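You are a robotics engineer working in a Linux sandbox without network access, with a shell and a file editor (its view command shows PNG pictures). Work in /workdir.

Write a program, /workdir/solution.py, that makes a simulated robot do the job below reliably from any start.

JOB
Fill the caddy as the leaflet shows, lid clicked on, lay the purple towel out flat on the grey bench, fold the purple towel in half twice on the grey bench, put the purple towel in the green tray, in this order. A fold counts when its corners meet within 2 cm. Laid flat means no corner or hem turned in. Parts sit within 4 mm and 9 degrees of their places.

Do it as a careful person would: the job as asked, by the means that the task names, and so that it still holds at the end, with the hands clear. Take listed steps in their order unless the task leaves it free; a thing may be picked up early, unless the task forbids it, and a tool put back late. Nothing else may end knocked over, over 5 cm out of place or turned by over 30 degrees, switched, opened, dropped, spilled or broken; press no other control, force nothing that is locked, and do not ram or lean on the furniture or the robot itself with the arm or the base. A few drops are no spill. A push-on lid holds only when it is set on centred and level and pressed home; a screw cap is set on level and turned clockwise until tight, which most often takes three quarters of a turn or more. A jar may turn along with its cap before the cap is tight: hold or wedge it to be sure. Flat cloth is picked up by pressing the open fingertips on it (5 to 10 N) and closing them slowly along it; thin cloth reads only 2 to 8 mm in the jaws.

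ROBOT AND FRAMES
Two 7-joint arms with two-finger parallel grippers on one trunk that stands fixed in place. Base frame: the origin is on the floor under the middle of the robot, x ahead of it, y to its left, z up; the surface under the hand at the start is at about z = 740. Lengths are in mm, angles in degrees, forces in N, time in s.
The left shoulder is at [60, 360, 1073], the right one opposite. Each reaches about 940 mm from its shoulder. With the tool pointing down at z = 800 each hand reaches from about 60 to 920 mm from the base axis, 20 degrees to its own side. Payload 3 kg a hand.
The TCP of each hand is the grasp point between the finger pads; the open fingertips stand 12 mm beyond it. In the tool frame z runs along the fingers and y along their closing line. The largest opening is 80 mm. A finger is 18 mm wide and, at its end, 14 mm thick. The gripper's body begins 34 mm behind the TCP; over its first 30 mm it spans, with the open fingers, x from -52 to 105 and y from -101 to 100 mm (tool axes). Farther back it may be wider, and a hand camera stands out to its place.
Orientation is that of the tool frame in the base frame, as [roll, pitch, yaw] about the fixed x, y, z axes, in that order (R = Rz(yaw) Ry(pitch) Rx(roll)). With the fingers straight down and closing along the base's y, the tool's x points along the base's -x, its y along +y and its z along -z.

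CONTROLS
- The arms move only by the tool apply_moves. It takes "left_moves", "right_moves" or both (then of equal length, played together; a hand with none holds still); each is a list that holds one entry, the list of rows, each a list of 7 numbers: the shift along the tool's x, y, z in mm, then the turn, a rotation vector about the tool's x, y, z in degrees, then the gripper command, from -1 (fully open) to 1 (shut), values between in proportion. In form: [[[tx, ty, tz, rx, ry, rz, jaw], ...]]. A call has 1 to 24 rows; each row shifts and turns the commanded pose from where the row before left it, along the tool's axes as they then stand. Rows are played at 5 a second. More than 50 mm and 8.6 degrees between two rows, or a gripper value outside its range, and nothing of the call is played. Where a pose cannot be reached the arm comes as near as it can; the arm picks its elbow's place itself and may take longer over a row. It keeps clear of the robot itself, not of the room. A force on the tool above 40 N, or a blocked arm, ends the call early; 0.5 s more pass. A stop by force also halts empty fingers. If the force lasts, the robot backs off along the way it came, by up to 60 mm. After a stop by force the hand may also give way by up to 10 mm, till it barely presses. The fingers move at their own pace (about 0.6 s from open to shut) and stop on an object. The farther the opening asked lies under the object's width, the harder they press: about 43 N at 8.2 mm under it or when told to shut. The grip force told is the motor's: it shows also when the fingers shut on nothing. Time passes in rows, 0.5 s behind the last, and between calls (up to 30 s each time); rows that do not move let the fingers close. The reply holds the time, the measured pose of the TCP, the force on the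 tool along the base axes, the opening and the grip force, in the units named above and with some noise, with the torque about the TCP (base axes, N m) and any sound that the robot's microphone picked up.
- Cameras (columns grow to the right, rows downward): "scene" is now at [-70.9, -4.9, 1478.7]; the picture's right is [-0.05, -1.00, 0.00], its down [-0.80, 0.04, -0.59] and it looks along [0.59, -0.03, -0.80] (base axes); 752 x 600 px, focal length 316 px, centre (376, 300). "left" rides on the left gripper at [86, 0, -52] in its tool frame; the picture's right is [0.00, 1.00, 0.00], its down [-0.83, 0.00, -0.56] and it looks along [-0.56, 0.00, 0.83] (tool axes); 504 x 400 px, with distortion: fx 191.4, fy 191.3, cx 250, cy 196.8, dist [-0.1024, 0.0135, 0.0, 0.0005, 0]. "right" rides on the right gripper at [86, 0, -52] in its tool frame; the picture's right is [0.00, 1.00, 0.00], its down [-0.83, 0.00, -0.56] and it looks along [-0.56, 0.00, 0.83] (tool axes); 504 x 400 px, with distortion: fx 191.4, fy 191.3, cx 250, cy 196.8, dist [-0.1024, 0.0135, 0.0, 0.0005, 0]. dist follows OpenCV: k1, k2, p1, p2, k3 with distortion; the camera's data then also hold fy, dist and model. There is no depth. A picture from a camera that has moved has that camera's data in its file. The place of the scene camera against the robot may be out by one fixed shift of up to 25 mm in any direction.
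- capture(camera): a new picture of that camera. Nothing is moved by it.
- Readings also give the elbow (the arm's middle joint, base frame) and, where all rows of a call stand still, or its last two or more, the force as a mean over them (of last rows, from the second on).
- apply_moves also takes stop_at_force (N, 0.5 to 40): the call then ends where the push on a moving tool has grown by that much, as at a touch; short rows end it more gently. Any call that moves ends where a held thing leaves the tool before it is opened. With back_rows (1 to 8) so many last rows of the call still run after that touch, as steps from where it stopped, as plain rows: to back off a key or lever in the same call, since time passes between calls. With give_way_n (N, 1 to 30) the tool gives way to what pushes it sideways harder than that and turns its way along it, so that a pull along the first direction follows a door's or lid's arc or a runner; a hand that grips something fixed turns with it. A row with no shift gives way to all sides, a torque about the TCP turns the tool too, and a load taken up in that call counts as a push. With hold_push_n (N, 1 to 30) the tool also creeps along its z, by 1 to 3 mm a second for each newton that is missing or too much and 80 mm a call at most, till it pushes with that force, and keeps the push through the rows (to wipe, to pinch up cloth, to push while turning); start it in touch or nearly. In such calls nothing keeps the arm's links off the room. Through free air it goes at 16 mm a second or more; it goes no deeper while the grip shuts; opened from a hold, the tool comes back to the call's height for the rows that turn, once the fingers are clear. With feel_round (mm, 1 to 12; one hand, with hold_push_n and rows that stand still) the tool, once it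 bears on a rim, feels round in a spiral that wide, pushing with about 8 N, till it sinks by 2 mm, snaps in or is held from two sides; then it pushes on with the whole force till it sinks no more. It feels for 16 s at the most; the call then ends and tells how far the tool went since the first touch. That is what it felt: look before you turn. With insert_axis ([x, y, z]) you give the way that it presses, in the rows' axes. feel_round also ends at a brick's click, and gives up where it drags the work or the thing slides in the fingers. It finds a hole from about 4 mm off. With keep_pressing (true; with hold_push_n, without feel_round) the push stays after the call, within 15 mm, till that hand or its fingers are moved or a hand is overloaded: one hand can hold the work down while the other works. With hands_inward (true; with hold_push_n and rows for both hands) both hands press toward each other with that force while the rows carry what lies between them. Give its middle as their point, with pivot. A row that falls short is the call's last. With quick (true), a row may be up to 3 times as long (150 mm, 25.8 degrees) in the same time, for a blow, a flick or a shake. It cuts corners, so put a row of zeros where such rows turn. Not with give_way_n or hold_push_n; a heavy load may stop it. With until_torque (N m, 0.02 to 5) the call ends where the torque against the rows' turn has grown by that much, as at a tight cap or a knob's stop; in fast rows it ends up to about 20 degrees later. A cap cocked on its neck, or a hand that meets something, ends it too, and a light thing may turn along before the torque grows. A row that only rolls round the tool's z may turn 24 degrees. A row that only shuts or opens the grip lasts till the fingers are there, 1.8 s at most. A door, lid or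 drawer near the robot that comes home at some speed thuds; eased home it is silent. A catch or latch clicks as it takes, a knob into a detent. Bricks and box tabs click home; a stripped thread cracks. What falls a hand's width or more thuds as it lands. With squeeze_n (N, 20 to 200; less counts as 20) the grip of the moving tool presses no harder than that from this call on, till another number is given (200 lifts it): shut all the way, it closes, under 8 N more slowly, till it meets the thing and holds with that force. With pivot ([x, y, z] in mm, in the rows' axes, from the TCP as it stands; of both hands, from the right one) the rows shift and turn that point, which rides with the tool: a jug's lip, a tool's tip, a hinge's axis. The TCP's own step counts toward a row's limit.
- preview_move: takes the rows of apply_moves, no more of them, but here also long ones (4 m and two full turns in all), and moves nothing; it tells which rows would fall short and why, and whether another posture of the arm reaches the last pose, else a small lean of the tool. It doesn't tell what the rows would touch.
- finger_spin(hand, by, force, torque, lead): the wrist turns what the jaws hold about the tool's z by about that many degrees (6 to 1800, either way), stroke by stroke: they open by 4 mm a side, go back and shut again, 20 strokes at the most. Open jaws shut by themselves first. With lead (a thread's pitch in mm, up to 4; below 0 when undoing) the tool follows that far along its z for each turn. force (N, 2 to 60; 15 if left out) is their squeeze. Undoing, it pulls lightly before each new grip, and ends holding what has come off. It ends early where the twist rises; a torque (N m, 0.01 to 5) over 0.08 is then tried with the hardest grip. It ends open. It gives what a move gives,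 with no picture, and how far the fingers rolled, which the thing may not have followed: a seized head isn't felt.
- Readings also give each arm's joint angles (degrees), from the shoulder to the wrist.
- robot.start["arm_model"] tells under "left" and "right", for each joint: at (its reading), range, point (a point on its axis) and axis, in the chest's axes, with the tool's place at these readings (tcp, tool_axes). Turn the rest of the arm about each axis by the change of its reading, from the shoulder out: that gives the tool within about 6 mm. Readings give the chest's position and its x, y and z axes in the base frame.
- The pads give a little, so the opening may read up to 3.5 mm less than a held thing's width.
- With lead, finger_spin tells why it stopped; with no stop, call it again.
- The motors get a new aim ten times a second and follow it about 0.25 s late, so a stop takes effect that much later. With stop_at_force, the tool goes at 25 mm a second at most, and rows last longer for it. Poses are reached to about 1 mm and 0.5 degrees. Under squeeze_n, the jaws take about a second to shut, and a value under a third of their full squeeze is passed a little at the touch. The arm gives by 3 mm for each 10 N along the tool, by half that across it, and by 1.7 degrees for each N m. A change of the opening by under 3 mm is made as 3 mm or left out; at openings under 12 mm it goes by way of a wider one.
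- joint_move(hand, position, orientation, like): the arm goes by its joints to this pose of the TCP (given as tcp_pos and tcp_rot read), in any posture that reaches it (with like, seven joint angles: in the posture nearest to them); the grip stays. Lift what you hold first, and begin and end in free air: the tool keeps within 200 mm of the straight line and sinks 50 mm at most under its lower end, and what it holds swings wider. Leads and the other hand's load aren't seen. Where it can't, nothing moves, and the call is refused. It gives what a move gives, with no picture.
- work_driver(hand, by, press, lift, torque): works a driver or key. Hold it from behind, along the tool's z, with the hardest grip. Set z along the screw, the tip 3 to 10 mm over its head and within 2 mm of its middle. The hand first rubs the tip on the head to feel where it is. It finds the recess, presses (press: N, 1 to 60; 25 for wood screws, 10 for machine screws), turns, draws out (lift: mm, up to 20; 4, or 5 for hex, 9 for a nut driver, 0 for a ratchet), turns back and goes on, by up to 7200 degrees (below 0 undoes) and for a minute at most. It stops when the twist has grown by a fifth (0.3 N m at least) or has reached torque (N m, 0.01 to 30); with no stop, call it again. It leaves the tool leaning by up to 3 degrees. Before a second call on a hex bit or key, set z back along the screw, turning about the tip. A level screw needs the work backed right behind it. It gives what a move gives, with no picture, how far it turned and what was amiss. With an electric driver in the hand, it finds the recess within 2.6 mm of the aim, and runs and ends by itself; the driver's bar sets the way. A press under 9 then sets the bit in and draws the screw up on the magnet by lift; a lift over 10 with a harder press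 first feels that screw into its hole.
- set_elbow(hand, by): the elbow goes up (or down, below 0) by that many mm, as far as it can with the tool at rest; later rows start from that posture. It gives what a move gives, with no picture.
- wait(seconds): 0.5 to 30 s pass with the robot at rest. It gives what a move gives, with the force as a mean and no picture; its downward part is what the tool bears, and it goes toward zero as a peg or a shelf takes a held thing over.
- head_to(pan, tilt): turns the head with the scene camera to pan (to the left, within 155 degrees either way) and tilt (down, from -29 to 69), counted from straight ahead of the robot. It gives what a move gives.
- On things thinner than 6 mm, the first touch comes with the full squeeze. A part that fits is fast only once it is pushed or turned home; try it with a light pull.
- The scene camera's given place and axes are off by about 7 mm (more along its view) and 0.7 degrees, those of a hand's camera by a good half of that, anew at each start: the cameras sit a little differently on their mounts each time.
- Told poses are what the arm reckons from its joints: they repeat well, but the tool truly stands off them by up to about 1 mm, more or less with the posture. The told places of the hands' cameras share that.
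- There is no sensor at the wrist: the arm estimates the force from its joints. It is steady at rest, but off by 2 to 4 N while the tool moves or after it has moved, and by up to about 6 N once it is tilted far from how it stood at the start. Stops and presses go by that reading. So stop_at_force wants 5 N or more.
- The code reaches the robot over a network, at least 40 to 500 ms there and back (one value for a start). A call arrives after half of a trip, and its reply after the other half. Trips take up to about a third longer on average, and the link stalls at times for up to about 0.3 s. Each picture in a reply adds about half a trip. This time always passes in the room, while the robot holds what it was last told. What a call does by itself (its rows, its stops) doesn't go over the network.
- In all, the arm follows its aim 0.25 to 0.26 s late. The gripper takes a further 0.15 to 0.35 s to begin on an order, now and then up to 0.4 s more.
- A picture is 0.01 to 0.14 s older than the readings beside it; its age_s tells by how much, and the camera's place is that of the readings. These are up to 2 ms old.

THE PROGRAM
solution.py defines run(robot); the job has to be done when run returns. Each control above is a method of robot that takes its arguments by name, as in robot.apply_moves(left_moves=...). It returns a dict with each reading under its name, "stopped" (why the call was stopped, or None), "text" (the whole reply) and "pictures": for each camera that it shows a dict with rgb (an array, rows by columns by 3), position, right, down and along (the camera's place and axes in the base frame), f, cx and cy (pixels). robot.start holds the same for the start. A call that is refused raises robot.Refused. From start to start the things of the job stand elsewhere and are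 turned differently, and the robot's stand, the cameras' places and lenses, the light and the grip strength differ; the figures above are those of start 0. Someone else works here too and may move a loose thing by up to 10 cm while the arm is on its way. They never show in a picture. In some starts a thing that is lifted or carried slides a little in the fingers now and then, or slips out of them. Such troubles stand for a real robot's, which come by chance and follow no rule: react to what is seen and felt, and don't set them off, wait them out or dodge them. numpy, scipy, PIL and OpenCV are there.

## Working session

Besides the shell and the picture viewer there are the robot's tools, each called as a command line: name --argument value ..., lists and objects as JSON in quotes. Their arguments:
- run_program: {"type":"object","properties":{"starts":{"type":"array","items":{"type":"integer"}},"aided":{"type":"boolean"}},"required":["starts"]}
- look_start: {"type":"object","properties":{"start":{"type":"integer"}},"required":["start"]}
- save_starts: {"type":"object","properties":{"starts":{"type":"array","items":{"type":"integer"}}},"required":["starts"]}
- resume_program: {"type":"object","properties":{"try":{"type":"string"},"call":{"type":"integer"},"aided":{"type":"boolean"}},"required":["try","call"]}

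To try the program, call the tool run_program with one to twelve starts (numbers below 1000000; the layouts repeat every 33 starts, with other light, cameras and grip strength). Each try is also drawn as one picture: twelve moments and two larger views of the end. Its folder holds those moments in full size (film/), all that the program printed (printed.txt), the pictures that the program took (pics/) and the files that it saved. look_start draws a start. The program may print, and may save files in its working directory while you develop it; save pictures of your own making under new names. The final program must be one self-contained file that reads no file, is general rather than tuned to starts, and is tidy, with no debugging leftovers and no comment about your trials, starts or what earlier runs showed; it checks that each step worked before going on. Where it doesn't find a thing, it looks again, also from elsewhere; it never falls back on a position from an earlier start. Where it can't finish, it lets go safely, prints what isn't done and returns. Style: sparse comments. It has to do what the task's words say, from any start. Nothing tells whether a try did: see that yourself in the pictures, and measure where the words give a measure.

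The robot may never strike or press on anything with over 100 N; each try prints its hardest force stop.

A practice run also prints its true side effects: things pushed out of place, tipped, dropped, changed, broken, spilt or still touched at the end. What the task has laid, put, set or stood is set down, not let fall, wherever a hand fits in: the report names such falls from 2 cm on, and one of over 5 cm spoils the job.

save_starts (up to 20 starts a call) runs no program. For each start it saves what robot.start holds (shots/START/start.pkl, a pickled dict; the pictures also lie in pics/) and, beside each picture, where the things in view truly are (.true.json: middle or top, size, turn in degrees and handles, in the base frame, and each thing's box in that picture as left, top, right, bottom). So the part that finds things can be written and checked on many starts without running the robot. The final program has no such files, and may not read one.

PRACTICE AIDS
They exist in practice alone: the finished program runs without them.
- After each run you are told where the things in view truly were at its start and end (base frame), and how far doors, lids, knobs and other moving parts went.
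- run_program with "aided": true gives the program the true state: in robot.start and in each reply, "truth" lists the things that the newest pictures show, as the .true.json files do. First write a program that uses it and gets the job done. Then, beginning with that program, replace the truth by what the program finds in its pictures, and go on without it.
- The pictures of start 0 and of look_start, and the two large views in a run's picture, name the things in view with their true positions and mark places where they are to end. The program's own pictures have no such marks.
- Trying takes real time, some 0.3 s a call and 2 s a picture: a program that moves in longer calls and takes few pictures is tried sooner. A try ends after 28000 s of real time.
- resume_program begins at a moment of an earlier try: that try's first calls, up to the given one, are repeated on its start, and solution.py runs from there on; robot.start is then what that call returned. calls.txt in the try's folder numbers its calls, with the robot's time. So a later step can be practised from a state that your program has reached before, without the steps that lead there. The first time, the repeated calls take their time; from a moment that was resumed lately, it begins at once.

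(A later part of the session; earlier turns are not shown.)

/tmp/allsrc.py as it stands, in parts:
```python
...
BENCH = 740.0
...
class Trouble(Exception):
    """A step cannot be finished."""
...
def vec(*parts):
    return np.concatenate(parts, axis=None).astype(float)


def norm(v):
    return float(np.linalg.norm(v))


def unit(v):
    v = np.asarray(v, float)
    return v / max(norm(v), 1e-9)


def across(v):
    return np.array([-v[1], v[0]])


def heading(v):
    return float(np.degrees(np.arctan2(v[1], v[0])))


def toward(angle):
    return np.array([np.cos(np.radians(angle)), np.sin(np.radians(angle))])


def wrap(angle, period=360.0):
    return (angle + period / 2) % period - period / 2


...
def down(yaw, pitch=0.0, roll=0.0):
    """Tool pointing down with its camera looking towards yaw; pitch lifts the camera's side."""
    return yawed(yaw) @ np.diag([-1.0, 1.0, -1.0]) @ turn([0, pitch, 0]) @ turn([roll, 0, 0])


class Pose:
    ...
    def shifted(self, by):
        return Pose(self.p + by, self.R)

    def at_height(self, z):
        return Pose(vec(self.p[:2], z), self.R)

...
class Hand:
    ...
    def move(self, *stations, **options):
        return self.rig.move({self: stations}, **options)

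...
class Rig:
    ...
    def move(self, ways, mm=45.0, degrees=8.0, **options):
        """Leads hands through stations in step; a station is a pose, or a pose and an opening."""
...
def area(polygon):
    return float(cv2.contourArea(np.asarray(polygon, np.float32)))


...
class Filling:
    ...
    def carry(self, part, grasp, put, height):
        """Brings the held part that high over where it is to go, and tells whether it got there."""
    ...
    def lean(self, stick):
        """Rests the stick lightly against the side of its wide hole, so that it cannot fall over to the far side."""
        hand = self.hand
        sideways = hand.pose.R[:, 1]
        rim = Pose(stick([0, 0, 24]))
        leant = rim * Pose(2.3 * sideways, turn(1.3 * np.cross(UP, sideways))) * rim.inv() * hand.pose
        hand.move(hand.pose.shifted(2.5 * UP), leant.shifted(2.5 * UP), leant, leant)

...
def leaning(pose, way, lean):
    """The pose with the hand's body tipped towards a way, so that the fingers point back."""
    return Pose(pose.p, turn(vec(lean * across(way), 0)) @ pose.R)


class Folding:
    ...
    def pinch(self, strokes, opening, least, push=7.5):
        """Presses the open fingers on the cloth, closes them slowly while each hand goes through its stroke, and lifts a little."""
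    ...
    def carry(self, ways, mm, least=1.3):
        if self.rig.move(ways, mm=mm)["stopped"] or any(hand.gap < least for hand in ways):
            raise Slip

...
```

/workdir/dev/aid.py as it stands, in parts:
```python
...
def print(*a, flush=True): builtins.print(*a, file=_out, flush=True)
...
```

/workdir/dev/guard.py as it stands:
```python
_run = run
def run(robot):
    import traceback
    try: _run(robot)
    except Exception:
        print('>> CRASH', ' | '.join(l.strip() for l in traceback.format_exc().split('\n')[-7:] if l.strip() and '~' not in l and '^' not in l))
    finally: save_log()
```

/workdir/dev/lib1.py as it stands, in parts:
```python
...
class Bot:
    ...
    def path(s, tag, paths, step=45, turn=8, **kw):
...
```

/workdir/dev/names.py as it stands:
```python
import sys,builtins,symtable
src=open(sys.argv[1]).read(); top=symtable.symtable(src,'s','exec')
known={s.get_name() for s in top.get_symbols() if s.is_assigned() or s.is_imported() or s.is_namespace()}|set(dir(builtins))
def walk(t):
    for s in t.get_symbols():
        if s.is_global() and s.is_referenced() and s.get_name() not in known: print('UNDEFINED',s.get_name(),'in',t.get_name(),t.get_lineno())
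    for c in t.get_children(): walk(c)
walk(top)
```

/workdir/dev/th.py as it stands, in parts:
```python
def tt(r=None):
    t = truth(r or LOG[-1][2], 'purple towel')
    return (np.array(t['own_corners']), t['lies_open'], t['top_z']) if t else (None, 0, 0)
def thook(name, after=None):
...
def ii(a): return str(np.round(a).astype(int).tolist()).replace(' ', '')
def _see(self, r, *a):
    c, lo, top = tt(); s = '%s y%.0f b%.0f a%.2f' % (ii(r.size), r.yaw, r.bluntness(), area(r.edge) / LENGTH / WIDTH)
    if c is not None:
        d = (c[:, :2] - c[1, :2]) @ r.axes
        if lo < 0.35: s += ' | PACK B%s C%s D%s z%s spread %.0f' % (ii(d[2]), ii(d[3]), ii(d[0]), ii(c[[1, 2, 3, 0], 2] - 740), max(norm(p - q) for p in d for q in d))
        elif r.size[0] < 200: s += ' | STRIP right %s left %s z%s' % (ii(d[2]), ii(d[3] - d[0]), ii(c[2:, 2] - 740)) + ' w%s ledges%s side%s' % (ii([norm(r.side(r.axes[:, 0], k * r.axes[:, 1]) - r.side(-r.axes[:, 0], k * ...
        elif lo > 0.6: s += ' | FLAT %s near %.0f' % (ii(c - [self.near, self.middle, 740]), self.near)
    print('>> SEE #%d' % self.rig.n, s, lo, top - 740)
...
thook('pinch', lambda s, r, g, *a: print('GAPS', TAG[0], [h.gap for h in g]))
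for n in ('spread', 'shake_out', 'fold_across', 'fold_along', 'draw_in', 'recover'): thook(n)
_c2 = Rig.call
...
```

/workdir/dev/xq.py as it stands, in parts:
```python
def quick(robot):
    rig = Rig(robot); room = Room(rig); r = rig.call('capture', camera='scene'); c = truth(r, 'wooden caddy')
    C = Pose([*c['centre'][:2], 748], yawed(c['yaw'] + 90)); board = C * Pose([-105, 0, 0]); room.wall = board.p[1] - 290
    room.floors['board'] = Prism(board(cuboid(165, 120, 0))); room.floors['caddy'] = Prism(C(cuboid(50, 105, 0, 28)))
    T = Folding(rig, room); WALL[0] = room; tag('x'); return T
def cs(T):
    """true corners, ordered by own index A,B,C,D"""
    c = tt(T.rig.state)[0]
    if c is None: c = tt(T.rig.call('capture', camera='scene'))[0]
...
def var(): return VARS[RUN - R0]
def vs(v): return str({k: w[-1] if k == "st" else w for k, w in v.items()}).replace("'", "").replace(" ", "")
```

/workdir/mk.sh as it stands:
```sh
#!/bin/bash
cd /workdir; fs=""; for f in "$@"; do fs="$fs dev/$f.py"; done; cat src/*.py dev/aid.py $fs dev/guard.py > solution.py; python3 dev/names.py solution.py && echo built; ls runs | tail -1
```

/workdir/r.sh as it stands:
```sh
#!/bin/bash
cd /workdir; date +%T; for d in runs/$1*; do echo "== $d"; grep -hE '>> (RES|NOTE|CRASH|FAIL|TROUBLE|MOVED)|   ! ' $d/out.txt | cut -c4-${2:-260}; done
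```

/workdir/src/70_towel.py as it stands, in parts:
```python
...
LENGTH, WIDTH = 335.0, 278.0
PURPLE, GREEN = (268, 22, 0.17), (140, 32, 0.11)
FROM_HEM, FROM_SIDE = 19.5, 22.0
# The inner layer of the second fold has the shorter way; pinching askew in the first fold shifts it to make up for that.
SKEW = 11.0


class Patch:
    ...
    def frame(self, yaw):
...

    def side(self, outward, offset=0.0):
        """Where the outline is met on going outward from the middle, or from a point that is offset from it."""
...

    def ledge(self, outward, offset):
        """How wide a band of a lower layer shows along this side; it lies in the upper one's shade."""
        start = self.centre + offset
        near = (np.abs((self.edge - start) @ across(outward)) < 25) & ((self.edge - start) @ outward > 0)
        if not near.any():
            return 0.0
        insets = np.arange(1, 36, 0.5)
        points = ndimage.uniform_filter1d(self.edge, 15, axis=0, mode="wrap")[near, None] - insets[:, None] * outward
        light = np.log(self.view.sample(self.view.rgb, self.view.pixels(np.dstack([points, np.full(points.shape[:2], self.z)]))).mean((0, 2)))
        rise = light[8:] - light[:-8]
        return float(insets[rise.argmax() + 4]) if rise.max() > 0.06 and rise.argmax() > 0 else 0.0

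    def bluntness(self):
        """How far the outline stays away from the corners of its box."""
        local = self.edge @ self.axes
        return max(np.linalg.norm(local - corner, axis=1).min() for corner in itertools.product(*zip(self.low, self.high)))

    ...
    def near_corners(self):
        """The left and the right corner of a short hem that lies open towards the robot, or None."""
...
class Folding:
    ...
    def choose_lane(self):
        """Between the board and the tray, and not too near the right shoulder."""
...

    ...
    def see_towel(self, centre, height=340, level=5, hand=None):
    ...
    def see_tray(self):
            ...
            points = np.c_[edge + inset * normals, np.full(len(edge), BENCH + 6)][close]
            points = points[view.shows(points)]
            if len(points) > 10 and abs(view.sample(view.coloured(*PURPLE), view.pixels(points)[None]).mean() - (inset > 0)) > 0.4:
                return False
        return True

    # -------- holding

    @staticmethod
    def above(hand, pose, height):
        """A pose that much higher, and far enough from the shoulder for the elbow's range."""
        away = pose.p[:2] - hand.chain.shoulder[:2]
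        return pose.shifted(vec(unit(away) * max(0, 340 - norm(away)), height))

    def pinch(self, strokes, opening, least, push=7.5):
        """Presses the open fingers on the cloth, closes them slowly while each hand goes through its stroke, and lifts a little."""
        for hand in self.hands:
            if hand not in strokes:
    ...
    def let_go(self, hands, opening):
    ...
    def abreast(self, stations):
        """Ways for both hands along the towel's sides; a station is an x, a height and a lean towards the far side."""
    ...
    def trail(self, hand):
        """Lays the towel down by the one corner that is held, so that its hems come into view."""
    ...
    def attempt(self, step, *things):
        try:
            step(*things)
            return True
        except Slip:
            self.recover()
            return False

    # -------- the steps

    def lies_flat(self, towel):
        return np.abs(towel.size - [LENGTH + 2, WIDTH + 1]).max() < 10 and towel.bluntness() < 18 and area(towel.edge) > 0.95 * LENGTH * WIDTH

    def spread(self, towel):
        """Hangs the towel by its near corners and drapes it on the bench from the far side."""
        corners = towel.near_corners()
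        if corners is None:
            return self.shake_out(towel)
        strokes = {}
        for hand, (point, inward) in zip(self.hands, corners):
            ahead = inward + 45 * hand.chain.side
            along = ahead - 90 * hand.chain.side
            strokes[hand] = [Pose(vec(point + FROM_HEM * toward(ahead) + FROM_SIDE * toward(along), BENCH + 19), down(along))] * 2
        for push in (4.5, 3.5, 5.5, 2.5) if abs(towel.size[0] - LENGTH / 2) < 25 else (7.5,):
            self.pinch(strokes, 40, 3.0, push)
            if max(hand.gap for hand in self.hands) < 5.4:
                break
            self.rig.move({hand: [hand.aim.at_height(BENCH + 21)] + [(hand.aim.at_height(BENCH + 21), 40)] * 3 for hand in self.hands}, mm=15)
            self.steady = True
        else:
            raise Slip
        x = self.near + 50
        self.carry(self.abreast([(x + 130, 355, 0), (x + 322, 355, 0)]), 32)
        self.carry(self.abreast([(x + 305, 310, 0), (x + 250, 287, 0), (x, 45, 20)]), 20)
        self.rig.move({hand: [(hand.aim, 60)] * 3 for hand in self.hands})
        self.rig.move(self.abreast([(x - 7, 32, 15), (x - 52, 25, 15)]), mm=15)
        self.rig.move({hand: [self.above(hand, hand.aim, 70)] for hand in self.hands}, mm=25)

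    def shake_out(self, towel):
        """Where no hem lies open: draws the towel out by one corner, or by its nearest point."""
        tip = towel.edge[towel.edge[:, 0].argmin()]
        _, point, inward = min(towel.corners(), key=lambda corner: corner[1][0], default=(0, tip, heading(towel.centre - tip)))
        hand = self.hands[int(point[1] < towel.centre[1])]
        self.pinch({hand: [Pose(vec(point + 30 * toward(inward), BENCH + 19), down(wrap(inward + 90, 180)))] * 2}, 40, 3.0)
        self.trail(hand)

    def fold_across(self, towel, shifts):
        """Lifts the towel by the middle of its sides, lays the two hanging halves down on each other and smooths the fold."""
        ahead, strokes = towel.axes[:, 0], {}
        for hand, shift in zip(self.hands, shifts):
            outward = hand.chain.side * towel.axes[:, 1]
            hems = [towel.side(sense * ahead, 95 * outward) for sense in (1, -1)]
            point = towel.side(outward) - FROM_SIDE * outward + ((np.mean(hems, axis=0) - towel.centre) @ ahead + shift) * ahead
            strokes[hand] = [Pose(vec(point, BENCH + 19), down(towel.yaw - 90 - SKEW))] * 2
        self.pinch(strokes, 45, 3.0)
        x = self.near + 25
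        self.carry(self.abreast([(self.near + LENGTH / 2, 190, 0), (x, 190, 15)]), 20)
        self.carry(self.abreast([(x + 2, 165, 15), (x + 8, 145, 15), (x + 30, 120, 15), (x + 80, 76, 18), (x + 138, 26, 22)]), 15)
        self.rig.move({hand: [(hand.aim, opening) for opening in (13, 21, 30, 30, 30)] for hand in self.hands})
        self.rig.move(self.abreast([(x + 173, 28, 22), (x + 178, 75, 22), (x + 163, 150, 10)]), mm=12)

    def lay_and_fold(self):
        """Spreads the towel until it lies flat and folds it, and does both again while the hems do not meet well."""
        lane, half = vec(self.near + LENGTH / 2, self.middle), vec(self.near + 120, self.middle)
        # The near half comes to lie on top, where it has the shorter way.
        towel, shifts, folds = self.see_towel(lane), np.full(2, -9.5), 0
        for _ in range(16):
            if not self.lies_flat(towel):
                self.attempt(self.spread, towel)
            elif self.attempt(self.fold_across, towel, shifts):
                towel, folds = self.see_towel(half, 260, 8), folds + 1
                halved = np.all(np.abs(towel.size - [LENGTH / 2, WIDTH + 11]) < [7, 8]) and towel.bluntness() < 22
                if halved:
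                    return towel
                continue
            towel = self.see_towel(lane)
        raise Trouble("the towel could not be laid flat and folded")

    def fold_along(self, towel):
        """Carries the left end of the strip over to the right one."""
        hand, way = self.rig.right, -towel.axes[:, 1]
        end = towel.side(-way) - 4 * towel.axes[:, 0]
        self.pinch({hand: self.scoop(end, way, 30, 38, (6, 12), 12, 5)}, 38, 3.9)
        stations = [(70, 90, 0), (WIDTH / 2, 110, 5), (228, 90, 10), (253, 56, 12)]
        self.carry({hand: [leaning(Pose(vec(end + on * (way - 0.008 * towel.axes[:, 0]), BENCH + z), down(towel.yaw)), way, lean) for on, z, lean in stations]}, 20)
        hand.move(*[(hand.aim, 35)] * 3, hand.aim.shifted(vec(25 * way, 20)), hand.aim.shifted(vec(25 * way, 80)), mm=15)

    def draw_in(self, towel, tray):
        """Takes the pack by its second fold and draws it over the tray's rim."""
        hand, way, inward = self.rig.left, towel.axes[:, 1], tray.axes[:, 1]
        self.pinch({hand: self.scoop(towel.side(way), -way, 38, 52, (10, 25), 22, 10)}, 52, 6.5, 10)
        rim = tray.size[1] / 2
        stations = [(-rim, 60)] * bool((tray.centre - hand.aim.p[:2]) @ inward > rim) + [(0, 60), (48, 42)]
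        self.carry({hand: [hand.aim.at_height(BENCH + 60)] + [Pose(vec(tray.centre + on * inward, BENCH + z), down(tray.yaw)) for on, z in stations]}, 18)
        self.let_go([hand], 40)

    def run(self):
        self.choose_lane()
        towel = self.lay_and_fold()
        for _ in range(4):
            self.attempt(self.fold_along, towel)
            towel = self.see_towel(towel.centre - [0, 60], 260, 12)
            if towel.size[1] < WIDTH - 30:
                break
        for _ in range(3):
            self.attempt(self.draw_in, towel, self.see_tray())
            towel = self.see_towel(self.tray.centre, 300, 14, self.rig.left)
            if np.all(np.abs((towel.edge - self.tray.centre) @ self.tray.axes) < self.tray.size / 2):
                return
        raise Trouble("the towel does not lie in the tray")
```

```bash
cd /workdir && for d in runs/05[5-9]* runs/0[6-8]*; do grep -hE '>> RES' $d/out.txt 2>/dev/null | sed -E 's/^>> RES //; s/(hang|gap|B\[).*END/END/' | cut -c1-150 | sed "s|^|$(basename $d | sed 's/_start/:/') |"; done | head -90
```

```text
055:34 {} END L[-25,-17] R[-18,-8] drift [[13,5],[9,-3]] z[3,18] top 18
056:34 {phi:6,back:(5,10,15,20,25,30)} END R[7,-1] L[12,-1] top 22
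057:34 {} END R[2,-5] L[5,-5] top 24
058:34 {phi:0,tw:-14,scan:(0,-25,-14)} END R[-13,-6] L[-20,-5] top 19
059:34 {phi:11,jy:3} END R[-1,-17] L[-5,-18] top 21
060:34 {} END R[6,-7] L[-10,-15] drift [[0,0],[-12,3]] z[19,23] top 23
061:34 {} END B[3,-14] C[8,-10] D[6,11] z[3,5,18,23] A[0,4] =25 top 34
062:34 {u:50} END B[3,-14] C[-3,-7] D[8,8] z[3,6,18,24] A[-1,3] =23 top 34
063:34 {u:28} END B[3,-14] C[-1,-12] D[7,1] z[3,5,11,21] A[-1,4] =16 top 53
065:34 {u:50,depth:24,opening:32} END B[2,-11] C[2,-1] D[-5,266] z[3,6,22,17] A[-1,4] =277 top 41
066:34 {u:50,depth:36,opening:44} END B[2,-15] C[-2,-20] D[6,-9] z[3,6,15,23] A[-1,5] =20 top 30
067:50 {} was R[9,-7] L[11,-8] END R[12,-14,5] L[49,-16,9] drift[[-8,5],[-6,-4]] top 30
068:50 {u:60,depth:36,opening:44} END B[9,-6] C[17,-25] D[12,8] z[5,9,15,31] A[-4,7] =33 top 37
069:50 {u:60,depth:44,opening:52} END B[10,-8] C[21,-38] D[5,-26] z[4,8,13,22] A[-2,5] =43 top 47
070:50 {u:79,depth:40,opening:48} END B[10,-7] C[20,-38] D[7,-28] z[4,9,4,18] A[-3,7] =43 top 40
071:34 {phi:0} END R[7,-5] L[5,-4] top 15
071:34 {u:65,depth:42,opening:50,st:(232,56,12)} END B[7,-6] C[9,-12] D[1,5] z[5,9,17,22] A[-2,4] =19 top 34
072:34 {phi:0,e:-6.8,jy:2} END R[-1,-3] L[8,-3] top 22
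072:34 {u:79,depth:46,opening:54,st:(228,56,12)} END B[-1,-3] C[10,-10] D[2,8] z[3,8,17,21] A[-1,4] =20 top 32
073:34 {phi:0,e:-9.8,jy:-2} END R[12,-6] L[2,-5] top 20
073:34 {u:65,depth:50,opening:58,st:(224,56,12)} END B[13,-4] C[7,-9] D[3,7] z[6,9,19,22] A[-2,1] =16 top 34
074:34 {phi:(13,0)} END R[14,-14] L[1,-14] top 17
074:34 {u:72,depth:46,opening:54,st:(228,56,12)} END B[14,-14] C[22,3] D[10,13] z[7,6,16,18] A[-1,5] =28 top 39
076:34 {} END B[4,-5] C[7,-13] D[-2,10] =24 z[9,13,23,25] top 39 A[-96,-50]
077:34 {zend:32,lean:20,nudge:{u:25}} END B[6,-4] C[8,-11] D[-3,16] =28 z[9,13,23,25] top 39 A[-96,-65]
078:34 {depth:26,opening:40,nudge:{u:50,push:3}} END B[5,-4] C[7,-13] D[-1,8] =22 z[9,13,22,25] top 38 A[-96,-63]
079:34 {zend:34,press:3,nudge:{u:25,push:6,by:10}} END B[5,-5] C[8,-12] D[-2,10] =24 z[8,13,20,24] top 39 A[-97,-66]
080:34 {lean:-20,zend:50} END B[6,-5] C[9,-15] D[-1,5] =23 z[9,13,22,26] top 38 A[-91,-41]
081:34 {lean:-20,lift:100,zin:100,zend:55,on:60} END B[6,-9] C[7,-18] D[-4,2] =23 z[8,12,22,25] top 38 A[-92,-22]
082:34 {} END B[4,-8] C[116,184] D[155,202] =259 z[3,7,7,7] top 48 A[83,-150]
083:34 {} END R[14,-19] L[-9,-16] [[-1,-2],[6,3]] z[14,14] top 20
084:34 {phi:9} END R[9,-13] L[3,-17] top 18
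085:34 {phi:9,e:-9.8,jy:2} END R[-4,-7] L[12,-7] top 21
086:34 {phi:9,e:-7,jy:-2} END R[9,-20] L[-3,-20] top 18
```

```bash
cd /workdir && grep -hE '^def ' dev/t[1-5].py dev/w[1-4].py dev/x[1-4].py dev/x6.py dev/x9.py dev/x12.py dev/x13.py dev/e[1-4].py dev/q[12].py | grep -v 'def run(' | cut -c1-170; grep -n 'x$\|x app\|x join' runs/071_start34/out.txt | cut -c1-130 | head -40; cat runs/071_start34/calls.txt | sed -n 36,66p | cut -c1-100
```

```text
def fold_across(self, towel, e=(0, 0), z=26, lean=22, op=30, shift=0, sweep=35, zs=28, side=0, o=45):
def pack(T, towel, c=None):
def now(T):
def strip_s(c): return 'R%s L%s' % (ii(c[1] - c[0]), ii(c[2] - c[3]))
def pack_s(c): return 'B%s C%s D%s =%.0f' % (*[ii(p - c[0]) for p in c[1:]], max(norm(p - q) for p in c for q in c))
def drag(T, places, by, z, opening=0, yaw=-90):
def fold1s(T, depth=22, side=13, opening=40, stop=32, z=28, lean=0, tip=5, s=-12, sweep=45, jx=0, jy=0, op=34):
def relay(T, depth=42, side=21, opening=42, push=4.5, s=-13, x=0, peel=((25, 70), (75, 135)), back=((30, 85), (2, 40)), z=21, op=42, jx=0, jy=0, lean=0, press=0):
def drawfar(T, depth=38, opening=52, leans=(10, 25), level=18, push=10, lift=55, zin=60, zend=46, on=66, u=0, op=40, mm=18, lean=0, L=75):
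def fold1d(T, depth=40, side=20, opening=48, leans=(6, 12), level=7, stop=285, z=52, lean=12, tip=(6, 0), s=-13, rot=0, jx=0, jy=0, op=35, out=((25, 20), (25, 80)), draw=
16:#9 x apply  t=94.0  | l p[317.1, 163.5, 929.4] f[0, -4, -1] gap 3.8 gf 36 q[11, -22, 23, 162, 28, 51, -78] e337 | r p[316.5, -7
18:#10 x apply  t=97.2  | l p[417.5, 163.8, 815.3] f[0, -4, -1] gap 3.6 gf 36 q[20, 11, 10, 160, 8, -4, -69] e298 | r p[417.6, -74
20:#11 x apply  t=98.8  | l p[467.2, 163.6, 779.6] f[-1, -3, -1] gap 3.6 gf 36 q[31, 26, -1, 154, 10, -23, -72] e251 | r p[466.9, 
22:#12 x apply  t=99.8  | l p[492.2, 163.8, 769.5] f[0, -4, 0] gap 3.6 gf 37 q[29, 29, -1, 150, 9, -22, -72] e253 | r p[492.0, -73
24:#13 x apply  t=101.6  | l p[489.7, 164.1, 765.2] f[0, -3, 0] gap 3.6 gf 36 q[2, 31, 18, 128, 8, 41, -76] e326 | r p[490.7, -73.
26:#14 x apply  t=109.2  | l p[489.8, 164.9, 765.1] f[0, -1, 0] gap 29.6 gf 0 q[2, 31, 18, 128, 7, 41, -76] e326 | r p[490.7, -75.
28:#15 x apply  t=112.6  | l p[515.4, 164.9, 887.7] f[0, -1, 0] gap 29.6 gf 0 q[1, 12, 20, 133, 9, 43, -76] e330 | r p[515.6, -76.
48:#24 x apply  t=131.5  | r p[409.9, -24.6, 829.1] f[-3, 1, 0] gap 11.4 gf 29 q[32, 16, 12, 144, 16, 15, 28] e-259 real 176
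50:#25 x apply  t=132.7  | r p[409.6, -50.0, 794.7] f[-2, -1, 0] gap 11.4 gf 28 q[24, 21, 18, 146, 23, 7, 18] e-262 real 182
52:#26 x apply  t=135.5  | r p[409.7, -75.9, 875.0] f[-1, 0, -1] gap 35.3 gf 0 q[19, 4, 20, 151, 24, 20, 17] e-301 real 189
36 69.4 s apply_moves
37 72.8 s apply_moves
38 72.9 s capture
39 73.0 s capture
40 74.1 s apply_moves
41 78.3 s apply_moves
42 79.5 s apply_moves
43 82.7 s apply_moves
44 84.1 s apply_moves
45 89.1 s apply_moves
46 90.3 s apply_moves
47 94.0 s apply_moves
48 97.2 s apply_moves
49 98.8 s apply_moves
50 99.8 s apply_moves
51 101.6 s apply_moves
52 109.2 s apply_moves
53 112.6 s apply_moves
54 116.0 s apply_moves
55 117.2 s apply_moves
56 118.0 s apply_moves
57 120.8 s joint_move
58 121.6 s apply_moves
59 123.0 s apply_moves
60 127.5 s apply_moves
61 128.7 s apply_moves
62 131.5 s apply_moves
63 132.7 s apply_moves
64 135.5 s apply_moves
```

```bash
cd /workdir && cat > dev/x14.py <<'EOF'
def mid2(T, u=75, e=0, push=10, o=45, path=((2, 137, 15), (8, 118, 15), (30, 98, 8), (82, 62, -10), (124, 40, -22), (146, 32, -22), (144, 29, 22)), sweep=35, zs=31, back=100, op=34, hand='right'):
    c0 = cs(T); A, B, C, D = c0[:, :2]; hand = getattr(T.rig, hand)
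    way = unit(D + C - A - B); far = -across(way); yaw = heading(far); M = np.array([far, way])
    mid = (A + B + C + D) / 4 + u * far + e * way
    T.steady = True; T.pinch({hand: [Pose(vec(mid, BENCH + 23), down(yaw))] * 2}, o, 3.0, push)
    def st(): c = cs(T); d = (c[:, :2] - c[0, :2]) @ M.T; return 'B%s C%s D%s z%s =%.0f' % (*[ii(p) for p in d[1:]], ii(c[:, 2] - 740), max(norm(p - q) for p in d for q in d))
    def P(sts): return [leaning(Pose(vec(mid + (on - back) * way, BENCH + z), down(yaw)), way, lean) for on, z, lean in sts]
    msg = 'gap %.1f' % hand.gap
    T.carry({hand: P([(back, 165, 0), (0, 165, 15)])}, 20); msg += ' hang ' + st()
    T.carry({hand: P(path[:-3])}, 15); msg += ' | ' + st()
    T.carry({hand: P(path[-3:])}, 15); msg += ' | held ' + st(); a = path[-1][0]
    hand.move(*[(hand.aim, x) for x in (18, 26, op, op, op)])
    hand.move(*P([(a + sweep, zs, 22), (a + sweep + 5, 75, 22), (a + sweep - 10, 150, 10)]), mm=12)
    return msg + ' | END %s top %d' % (st(), tt(T.rig.state)[2] - 740)
def run(robot):
    T = quick(robot); print('>> RES', vs(var()), mid2(T, **var()))
EOF
cat > dev/vars.py <<'EOF'
R0 = 87
VARS = [dict(), dict(push=14, o=60)]
EOF
./mk.sh vars th xq x14
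```

```text
built
086_start34
```

resume_program --try "071_start34" --call 53 --aided true

```text
start 34: the program ran to its end; ended at 152 s after 14 calls; force stops 0; side effects: none; picture: runs/087_start34/film.png
truly, at the start (base frame, mm): hand cream jar middle [460.0, -186.0, 765.0], turned -140.0 degrees; nail oil bottle middle [390.0, -272.0, 781.0], turned 7.0 degrees; sanding block middle [296.0, -214.0, 760.0], turned -22.0 degrees; nail file middle [316.0, -275.0, 805.0], turned -90.0 degrees; cuticle stick middle [317.0, -312.0, 805.0], turned -90.0 degrees; dotting pen middle [318.0, -352.0, 806.0], turned -90.0 degrees; dusting brush middle [474.0, -287.0, 787.0], turned 163.0 degrees; cream jar lid middle [388.0, -213.0, 754.0], turned -90.0 degrees; purple towel middle [444.0, 48.0, 754.0], its own corners [[460.0, 60.0, 743.0], [557.0, -28.0, 746.0], [390.0, -109.0, 743.0], [325.0, 146.0, 743.0]], 48% lying open; grey bench top [648.0, 52.0, 740.0], turned -90.0 degrees; green tray top [421.0, 373.0, 744.0], turned -103.0 degrees; wooden caddy middle [558.0, -253.0, 762.0], turned -90.0 degrees; caddy work board middle [453.0, -253.0, 755.0], turned -90.0 degrees; caddy leaflet middle [795.0, 15.0, 873.0], turned -105.0 degrees; green tray middle [421.0, 373.0, 749.0], turned -103.0 degrees; pink t-shirt middle [762.0, 486.0, 775.0], its own corners (two of the hem, then the upper outer ends) [[786.0, 426.0, 741.0], [739.0, 476.0, 741.0], [772.0, 593.0, 741.0], [800.0, 510.0, 741.0]], the middle of its top edge [783.0, 502.0, 817.0], 17% lying open
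truly, at the end (base frame, mm): hand cream jar middle [460.0, -186.0, 765.0], turned -140.0 degrees; nail oil bottle middle [390.0, -272.0, 781.0], turned 7.0 degrees; sanding block middle [296.0, -214.0, 760.0], turned -22.0 degrees; dusting brush middle [474.0, -287.0, 787.0], turned 163.0 degrees; cream jar lid middle [388.0, -213.0, 754.0], turned -90.0 degrees; purple towel middle [428.0, 35.0, 752.0], its own corners [[357.0, -29.0, 745.0], [358.0, -49.0, 743.0], [348.0, -39.0, 753.0], [356.0, -10.0, 743.0]], 28% lying open; grey bench top [648.0, 52.0, 740.0], turned -90.0 degrees; green tray top [421.0, 373.0, 744.0], turned -103.0 degrees; green tray middle [421.0, 373.0, 749.0], turned -103.0 degrees; caddy leaflet middle [795.0, 15.0, 873.0], turned -105.0 degrees; caddy work board middle [453.0, -253.0, 755.0], turned -90.0 degrees; wooden caddy middle [558.0, -253.0, 762.0], turned -90.0 degrees; pink t-shirt middle [762.0, 486.0, 775.0], its own corners (two of the hem, then the upper outer ends) [[786.0, 426.0, 741.0], [739.0, 476.0, 741.0], [772.0, 593.0, 741.0], [800.0, 510.0, 741.0]], the middle of its top edge [783.0, 502.0, 817.0], 17% lying open
```

```bash
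cd /workdir && ./r.sh 087 500; ls runs/087*
```

```text
08:54:14
== runs/087_start34
RES {} gap 8.7 hang B[-17,-12] C[-7,41] D[-12,37] z[20,44,31,22] =54 | B[-12,-47] C[0,6] D[-3,-13] z[3,9,3,9] =54 | held B[-9,8] C[-2,40] D[-1,21] z[3,12,3,5] =40 | END B[-10,10] C[-2,39] D[-1,20] z[3,13,3,5] =39 top 34
calls.txt
film
film.png
log.pkl
out.txt
pics
printed.txt
solution.py
```

```bash
cd /workdir && cp src/70_towel.py dev/70_towel_v3.txt && python3 - <<'EOF'
import re
p='src/70_towel.py'; s=open(p).read()
s=s.replace('''# The inner layer of the second fold has the shorter way; pinching askew in the first fold shifts it to make up for that.
SKEW = 11.0
''','''# The near half comes to lie on top, where it has the shorter way, so the first fold is pinched short of the middle.
SHORT = 5.5
# The inner layer of the second fold has the shorter way too; pinching askew in the first fold shifts it to make up for that.
SKEW = 4.0
''')
a=s.index('    def ledge(self'); b=s.index('    def bluntness')
ledge=s[a:b]
s=s[:a]+'''    def squared(self):
        """Turns the box to lie along the near and the far side."""
        local = (self.edge - self.centre) @ self.axes
        inner = local[np.abs(local[:, 1]) < 0.42 * self.size[1]]
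        slopes = [np.polyfit(side[:, 1], side[:, 0], 1)[0] for side in (inner[inner[:, 0] > 0], inner[inner[:, 0] < 0])]
        return self.frame(self.yaw - np.degrees(np.mean(slopes)))

'''+s[b:]
open('dev/ledge.py','w').write('class _L:\n'+ledge+'Patch.ledge = _L.ledge\n')
s=s.replace('''    @staticmethod
    def scoop(''','''    def pinch_layers(self, strokes, opening, gaps, pushes):
        """Pinches with one push after another till the fingers hold the right thickness; the last try is kept in any case."""
        for push in pushes:
            self.pinch(strokes, opening, 2.0, push)
            if push == pushes[-1] or all(gaps[0] < hand.gap < gaps[1] for hand in strokes):
                return
            self.rig.move({hand: [last] + [(last, opening)] * 3 for hand, (_, last) in strokes.items()}, mm=15)
            self.steady = True

    @staticmethod
    def scoop(''')
a=s.index('    # -------- the steps')
s=s[:a]+'''    # -------- the steps

    def spread(self, towel):
        """Hangs the towel by its near corners and drapes it on the bench from the far side."""
        corners = towel.near_corners()
        if corners is None:
            return self.shake_out(towel)
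        strokes = {}
        for hand, (point, inward) in zip(self.hands, corners):
            ahead = inward + 45 * hand.chain.side
            along = ahead - 90 * hand.chain.side
            strokes[hand] = [Pose(vec(point + FROM_HEM * toward(ahead) + FROM_SIDE * toward(along), BENCH + 19), down(along))] * 2
        self.pinch_layers(strokes, 40, ONE_LAYER, (7.5, 4.5, 3.5))
        x = self.near + 50
        self.carry(self.abreast([(x + 130, 355, 0), (x + 322, 355, 0)]), 32)
        self.carry(self.abreast([(x + 305, 310, 0), (x + 250, 287, 0), (x, 45, 20)]), 20)
        self.rig.move({hand: [(hand.aim, 60)] * 3 for hand in self.hands})
        self.rig.move(self.abreast([(x - 7, 32, 15), (x - 52, 25, 15)]), mm=15)
        self.rig.move({hand: [self.above(hand, hand.aim, 70)] for hand in self.hands}, mm=25)

    def shake_out(self, towel):
        """Where no hem lies open: draws the towel out by one corner, or by its nearest point."""
        tip = towel.edge[towel.edge[:, 0].argmin()]
        _, point, inward = min(towel.corners(), key=lambda corner: corner[1][0], default=(0, tip, heading(towel.centre - tip)))
        hand = self.hands[int(point[1] < towel.centre[1])]
        stroke = [Pose(vec(point + 30 * toward(inward), BENCH + 19), down(wrap(inward + 90, 180)))] * 2
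        self.pinch_layers({hand: stroke}, 40, ONE_LAYER, (7.5, 4.5, 3.5))
        self.trail(hand)

    def fold_across(self, towel):
        """Lifts the towel by the middle of its sides, lays the two hanging halves down on each other and smooths the fold."""
        ahead, strokes = towel.axes[:, 0], {}
        for hand in self.hands:
            outward = hand.chain.side * towel.axes[:, 1]
            hems = [towel.side(sense * ahead, 95 * outward) for sense in (1, -1)]
            point = towel.side(outward) - FROM_SIDE * outward + ((np.mean(hems, axis=0) - towel.centre) @ ahead - SHORT) * ahead
            strokes[hand] = [Pose(vec(point, BENCH + 19), down(towel.yaw - 90 - SKEW))] * 2
        self.pinch(strokes, 45, 2.5)
        x = self.near + 25
        self.carry(self.abreast([(self.near + LENGTH / 2, 190, 0), (x, 190, 15)]), 20)
        way = [(2, 165, 15), (8, 145, 15), (35, 120, 8), (100, 76, -10), (150, 40, -22), (175, 30, -22), (173, 26, 22)]
        self.carry(self.abreast([(x + on, z, lean) for on, z, lean in way]), 15)
        self.rig.move({hand: [(hand.aim, opening) for opening in (13, 21, 30, 30, 30)] for hand in self.hands})
        self.rig.move(self.abreast([(x + 208, 28, 22), (x + 213, 75, 22), (x + 198, 150, 10)]), mm=12)

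    def turn_over(self, hand, start, way, R, stations):
        """Carries the held cloth over in an arc and slips off it; a station is a distance, a height and a lean."""
        self.carry({hand: [leaning(Pose(vec(start + on * way, BENCH + z), R), way, lean) for on, z, lean in stations]}, 20)
        hand.move(*[(hand.aim, 35)] * 3, hand.aim.shifted(vec(25 * way, 20)), hand.aim.shifted(vec(25 * way, 80)), mm=15)

    def fold_along(self, towel):
        """Carries both layers at the left end of the strip over to the right end."""
        hand, way = self.rig.right, -towel.squared().axes[:, 1]
        end = towel.side(-way) - 11 * towel.axes[:, 0]
        self.pinch({hand: self.scoop(end, way, 46, 54, (6, 12), 12, 5)}, 54, TWO_LAYERS[0])
        self.turn_over(hand, end, way, down(towel.yaw), [(70, 90, 0), (135, 110, 5), (203, 90, 10), (230, 56, 12)])

    def open_fold(self, towel, which):
        """Turns back the upper half of the first or the second fold, where that has not come out well."""
        hand, way, half = self.rig.right, towel.axes[:, which], (LENGTH, WIDTH)[which] / 2
        fold, R = towel.side(way), down(towel.yaw - 90 * (1 - which))
        stroke = [Pose(vec(fold - min(half - 45, towel.size[which] / 2 + 10) * way, BENCH + 21 + 10 * which), R)] * 2
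        self.pinch_layers({hand: stroke}, 42, *((TWO_LAYERS, (6, 8, 10)) if which else (ONE_LAYER, (4.5, 3.5, 5.5))))
        self.turn_over(hand, fold, way, R, [(-half / 2, 90, 0), (0, half - 25, 0), (half - 75, 85, 5), (half - 40, 45, 10)])

    def draw_in(self, towel, tray):
        """Takes the pack by its second fold and draws it over the tray's rim."""
        hand, way, inward = self.rig.left, towel.axes[:, 1], tray.axes[:, 1]
        self.pinch({hand: self.scoop(towel.side(way), -way, 38, 52, (10, 25), 22, 10)}, 52, 6.5, 10)
        rim = tray.size[1] / 2
        stations = [(-rim, 60)] * bool((tray.centre - hand.aim.p[:2]) @ inward > rim) + [(0, 60), (48, 42)]
        self.carry({hand: [hand.aim.at_height(BENCH + 60)] + [Pose(vec(tray.centre + on * inward, BENCH + z), down(tray.yaw)) for on, z in stations]}, 18)
        self.let_go([hand], 40)

    # -------- judging

    @staticmethod
    def lies_flat(towel):
        return np.abs(towel.size - [LENGTH + 2, WIDTH + 1]).max() < 10 and towel.bluntness() < 18 and area(towel.edge) > 0.95 * LENGTH * WIDTH

    @staticmethod
    def halved(towel):
        return np.all(np.abs(towel.size - [LENGTH / 2 + 2, WIDTH + 7]) < [10, 12]) and towel.bluntness() < 24

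    @staticmethod
    def quartered(towel):
        return np.all(np.abs(towel.size - [LENGTH / 2 + 6, WIDTH / 2 + 13]) < [15, 14]) and towel.bluntness() < 32

    def lay_and_fold(self):
        """Takes the next step for the shape that the towel has, until it lies folded twice."""
        views = [(LENGTH / 2, 0, 340, 5), (135, 0, 260, 8), (135, -65, 260, 12)]
        folds = 0
        for _ in range(18):
            x, y, height, level = views[folds]
            towel = self.see_towel(vec(self.near + x, self.middle + y), height, level)
            if folds == 2 and self.quartered(towel):
                return towel
            if folds and self.halved(towel):
                self.attempt(self.fold_along, towel)
                folds = 2
            elif self.lies_flat(towel):
                self.attempt(self.fold_across, towel)
                folds = 1
            elif folds and towel.size[folds - 1] < 0.65 * (LENGTH, WIDTH)[folds - 1]:
                folds -= self.attempt(self.open_fold, towel, folds - 1)
            else:
                self.attempt(self.spread, towel)
                folds = 0
        raise Trouble("the towel could not be laid flat and folded")

    def run(self):
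        self.choose_lane()
        towel = self.lay_and_fold()
        for _ in range(4):
            self.attempt(self.draw_in, towel, self.see_tray())
            towel = self.see_towel(self.tray.centre, 300, 14, self.rig.left)
            if np.all(np.abs((towel.edge - self.tray.centre) @ self.tray.axes) < self.tray.size / 2):
                return
        raise Trouble("the towel does not lie in the tray")
'''
s=s.replace('FROM_HEM, FROM_SIDE = 19.5, 22.0\n','FROM_HEM, FROM_SIDE = 19.5, 22.0\nONE_LAYER, TWO_LAYERS = (2.0, 5.4), (5.6, 12.5)\n')
open(p,'w').write(s)
p='dev/th.py'; s=open(p).read()
s=s.replace("for n in ('spread', 'shake_out', 'fold_across', 'fold_along', 'draw_in', 'recover'): thook(n)","for n in ('spread', 'shake_out', 'fold_across', 'fold_along', 'draw_in', 'recover', 'open_fold'): thook(n)")
s=s.replace("elif r.size[0] < 200: s += ' | STRIP","elif r.size[0] < 200: s += ' sq%.1f true%.1f' % (copy.copy(r).squared().yaw, wrap(heading(c[0, :2] - c[1, :2]) - 90, 180)) + ' | STRIP")
s='import copy\n'+s
open('dev/th.py','w').write(open('dev/ledge.py').read()+s)
EOF
cat dev/names.py | head -20; ./mk.sh vars hooks th f2
```

```text
import sys,builtins,symtable
src=open(sys.argv[1]).read(); top=symtable.symtable(src,'s','exec')
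known={s.get_name() for s in top.get_symbols() if s.is_assigned() or s.is_imported() or s.is_namespace()}|set(dir(builtins))
def walk(t):
    for s in t.get_symbols():
        if s.is_global() and s.is_referenced() and s.get_name() not in known: print('UNDEFINED',s.get_name(),'in',t.get_name(),t.get_lineno())
    for c in t.get_children(): walk(c)
walk(top)
built
087_start34
```

run_program --starts '[13,31,2]' --aided true

```text
start 13: the program ran to its end; ended at 513 s after 338 calls; force stops 0; side effects: none; picture: runs/088_start13/film.png
truly, at the start (base frame, mm): hand cream jar middle [453.0, -173.0, 765.0], turned -90.0 degrees; nail oil bottle middle [373.0, -287.0, 781.0], turned 59.0 degrees; sanding block middle [327.0, -433.0, 752.0], turned -169.0 degrees; nail file middle [316.0, -275.0, 805.0], turned -90.0 degrees; cuticle stick middle [317.0, -312.0, 805.0], turned -90.0 degrees; dotting pen middle [318.0, -352.0, 806.0], turned -90.0 degrees; dusting brush middle [400.0, -344.0, 787.0], turned 45.0 degrees; cream jar lid middle [373.0, -170.0, 754.0], turned -9.0 degrees; purple towel middle [444.0, 48.0, 754.0], its own corners [[460.0, 60.0, 743.0], [557.0, -28.0, 746.0], [390.0, -109.0, 743.0], [325.0, 146.0, 743.0]], 48% lying open; grey bench top [648.0, 52.0, 740.0], turned -90.0 degrees; green tray top [441.0, 337.0, 744.0], turned -73.0 degrees; wooden caddy middle [558.0, -253.0, 762.0], turned -90.0 degrees; green tray middle [441.0, 337.0, 749.0], turned -73.0 degrees; caddy work board middle [453.0, -253.0, 755.0], turned -90.0 degrees; caddy leaflet middle [769.0, -17.0, 873.0], turned -84.0 degrees; laundry bin middle [805.0, -369.0, 770.0], turned -88.0 degrees
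truly, at the end (base frame, mm): hand cream jar middle [538.0, -181.0, 781.0], turned -92.0 degrees; nail oil bottle middle [538.0, -240.0, 797.0], turned -90.0 degrees; sanding block middle [537.0, -312.0, 776.0], turned 90.0 degrees; nail file middle [586.0, -175.0, 807.0], turned -90.0 degrees; cuticle stick middle [587.0, -220.0, 807.0], turned -178.0 degrees; dotting pen middle [586.0, -268.0, 808.0], turned 167.0 degrees; dusting brush middle [586.0, -324.0, 803.0], turned 103.0 degrees; cream jar lid middle [538.0, -181.0, 799.0], turned -27.0 degrees; purple towel middle [435.0, 343.0, 756.0], its own corners [[374.0, 265.0, 766.0], [378.0, 260.0, 747.0], [380.0, 254.0, 752.0], [385.0, 249.0, 763.0]], 27% lying open; grey bench top [648.0, 52.0, 740.0], turned -90.0 degrees; green tray top [441.0, 337.0, 744.0], turned -73.0 degrees; caddy work board middle [453.0, -253.0, 755.0], turned -90.0 degrees; green tray middle [441.0, 337.0, 749.0], turned -73.0 degrees; wooden caddy middle [558.0, -252.0, 762.0], turned -90.0 degrees; pink t-shirt middle [762.0, 486.0, 775.0], its own corners (two of the hem, then the upper outer ends) [[786.0, 426.0, 741.0], [739.0, 476.0, 741.0], [772.0, 593.0, 741.0], [800.0, 510.0, 741.0]], the middle of its top edge [783.0, 502.0, 817.0], 17% lying open

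start 31: the program ran to its end; ended at 868 s after 481 calls; force stops 0; side effects: none; picture: runs/088_start31/film.png
truly, at the start (base frame, mm): hand cream jar middle [455.0, -216.0, 765.0], turned 139.0 degrees; nail oil bottle middle [471.0, -276.0, 781.0], turned 4.0 degrees; sanding block middle [259.0, -368.0, 752.0], turned 76.0 degrees; nail file middle [316.0, -275.0, 805.0], turned -90.0 degrees; cuticle stick middle [317.0, -312.0, 805.0], turned -90.0 degrees; dotting pen middle [318.0, -352.0, 806.0], turned -90.0 degrees; dusting brush middle [359.0, -347.0, 787.0], turned -156.0 degrees; cream jar lid middle [388.0, -213.0, 754.0], turned -90.0 degrees; purple towel middle [444.0, 48.0, 754.0], its own corners [[460.0, 60.0, 743.0], [557.0, -28.0, 746.0], [390.0, -109.0, 743.0], [325.0, 146.0, 743.0]], 48% lying open; grey bench top [648.0, 52.0, 740.0], turned -90.0 degrees; green tray top [442.0, 332.0, 744.0], turned -102.0 degrees; wooden caddy middle [558.0, -253.0, 762.0], turned -90.0 degrees; caddy work board middle [453.0, -253.0, 755.0], turned -90.0 degrees; caddy leaflet middle [748.0, 117.0, 873.0], turned -77.0 degrees; laundry bin middle [865.0, -375.0, 770.0], turned -98.0 degrees; green tray middle [442.0, 332.0, 749.0], turned -102.0 degrees
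truly, at the end (base frame, mm): hand cream jar middle [538.0, -181.0, 781.0], turned 171.0 degrees; nail oil bottle middle [538.0, -240.0, 797.0], turned -91.0 degrees; sanding block middle [538.0, -313.0, 776.0], turned -90.0 degrees; nail file middle [585.0, -174.0, 807.0], turned -90.0 degrees; cuticle stick middle [586.0, -220.0, 807.0], turned 92.0 degrees; dotting pen middle [586.0, -268.0, 808.0], turned -108.0 degrees; dusting brush middle [587.0, -324.0, 803.0], turned -127.0 degrees; cream jar lid middle [538.0, -181.0, 799.0], turned -90.0 degrees; purple towel middle [444.0, 338.0, 760.0], its own corners [[353.0, 278.0, 757.0], [352.0, 289.0, 747.0], [394.0, 283.0, 747.0], [363.0, 299.0, 789.0]], 25% lying open; grey bench top [648.0, 52.0, 740.0], turned -90.0 degrees; green tray top [442.0, 332.0, 744.0], turned -102.0 degrees; caddy work board middle [453.0, -253.0, 755.0], turned -90.0 degrees; green tray middle [442.0, 332.0, 749.0], turned -102.0 degrees; wooden caddy middle [558.0, -252.0, 762.0], turned -90.0 degrees; pink t-shirt middle [762.0, 486.0, 775.0], its own corners (two of the hem, then the upper outer ends) [[786.0, 426.0, 741.0], [739.0, 476.0, 741.0], [772.0, 593.0, 741.0], [800.0, 510.0, 741.0]], the middle of its top edge [783.0, 502.0, 817.0], 17% lying open

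start 2: the program ran to its end; ended at 1421 s after 797 calls; force stops 0; side effects: none; picture: runs/088_start2/film.png
truly, at the start (base frame, mm): hand cream jar middle [453.0, -173.0, 765.0], turned -90.0 degrees; nail oil bottle middle [467.0, -333.0, 781.0], turned 31.0 degrees; sanding block middle [312.0, -219.0, 760.0], turned -17.0 degrees; nail file middle [316.0, -275.0, 805.0], turned -90.0 degrees; cuticle stick middle [317.0, -312.0, 805.0], turned -90.0 degrees; dotting pen middle [318.0, -352.0, 806.0], turned -90.0 degrees; dusting brush middle [399.0, -278.0, 787.0], turned -48.0 degrees; cream jar lid middle [388.0, -213.0, 754.0], turned -90.0 degrees; purple towel middle [444.0, 48.0, 754.0], its own corners [[460.0, 60.0, 743.0], [557.0, -28.0, 746.0], [390.0, -109.0, 743.0], [325.0, 146.0, 743.0]], 48% lying open; grey bench top [648.0, 52.0, 740.0], turned -90.0 degrees; green tray top [485.0, 397.0, 744.0], turned -112.0 degrees; wooden caddy middle [558.0, -253.0, 762.0], turned -90.0 degrees; caddy work board middle [453.0, -253.0, 755.0], turned -90.0 degrees; green tray middle [485.0, 397.0, 749.0], turned -112.0 degrees; laundry bin middle [800.0, -341.0, 770.0], turned -89.0 degrees; caddy leaflet middle [792.0, 26.0, 873.0], turned -79.0 degrees
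truly, at the end (base frame, mm): hand cream jar middle [538.0, -181.0, 781.0], turned -101.0 degrees; nail oil bottle middle [538.0, -240.0, 797.0], turned -90.0 degrees; sanding block middle [537.0, -313.0, 776.0], turned -90.0 degrees; nail file middle [586.0, -175.0, 807.0], turned -90.0 degrees; cuticle stick middle [585.0, -220.0, 807.0], turned 180.0 degrees; dotting pen middle [585.0, -272.0, 808.0], turned 163.0 degrees; dusting brush middle [585.0, -324.0, 803.0], turned -18.0 degrees; cream jar lid middle [538.0, -181.0, 799.0], turned -148.0 degrees; purple towel middle [385.0, 37.0, 744.0], its own corners [[540.0, 179.0, 746.0], [539.0, -100.0, 743.0], [306.0, -105.0, 744.0], [308.0, 170.0, 743.0]], 83% lying open; grey bench top [648.0, 52.0, 740.0], turned -90.0 degrees; green tray top [485.0, 397.0, 744.0], turned -112.0 degrees; green tray middle [485.0, 397.0, 749.0], turned -112.0 degrees; caddy work board middle [453.0, -253.0, 755.0], turned -90.0 degrees; wooden caddy middle [558.0, -252.0, 762.0], turned -90.0 degrees; pink t-shirt middle [762.0, 486.0, 775.0], its own corners (two of the hem, then the upper outer ends) [[786.0, 426.0, 741.0], [739.0, 476.0, 741.0], [772.0, 593.0, 741.0], [800.0, 510.0, 741.0]], the middle of its top edge [783.0, 502.0, 817.0], 17% lying open
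```

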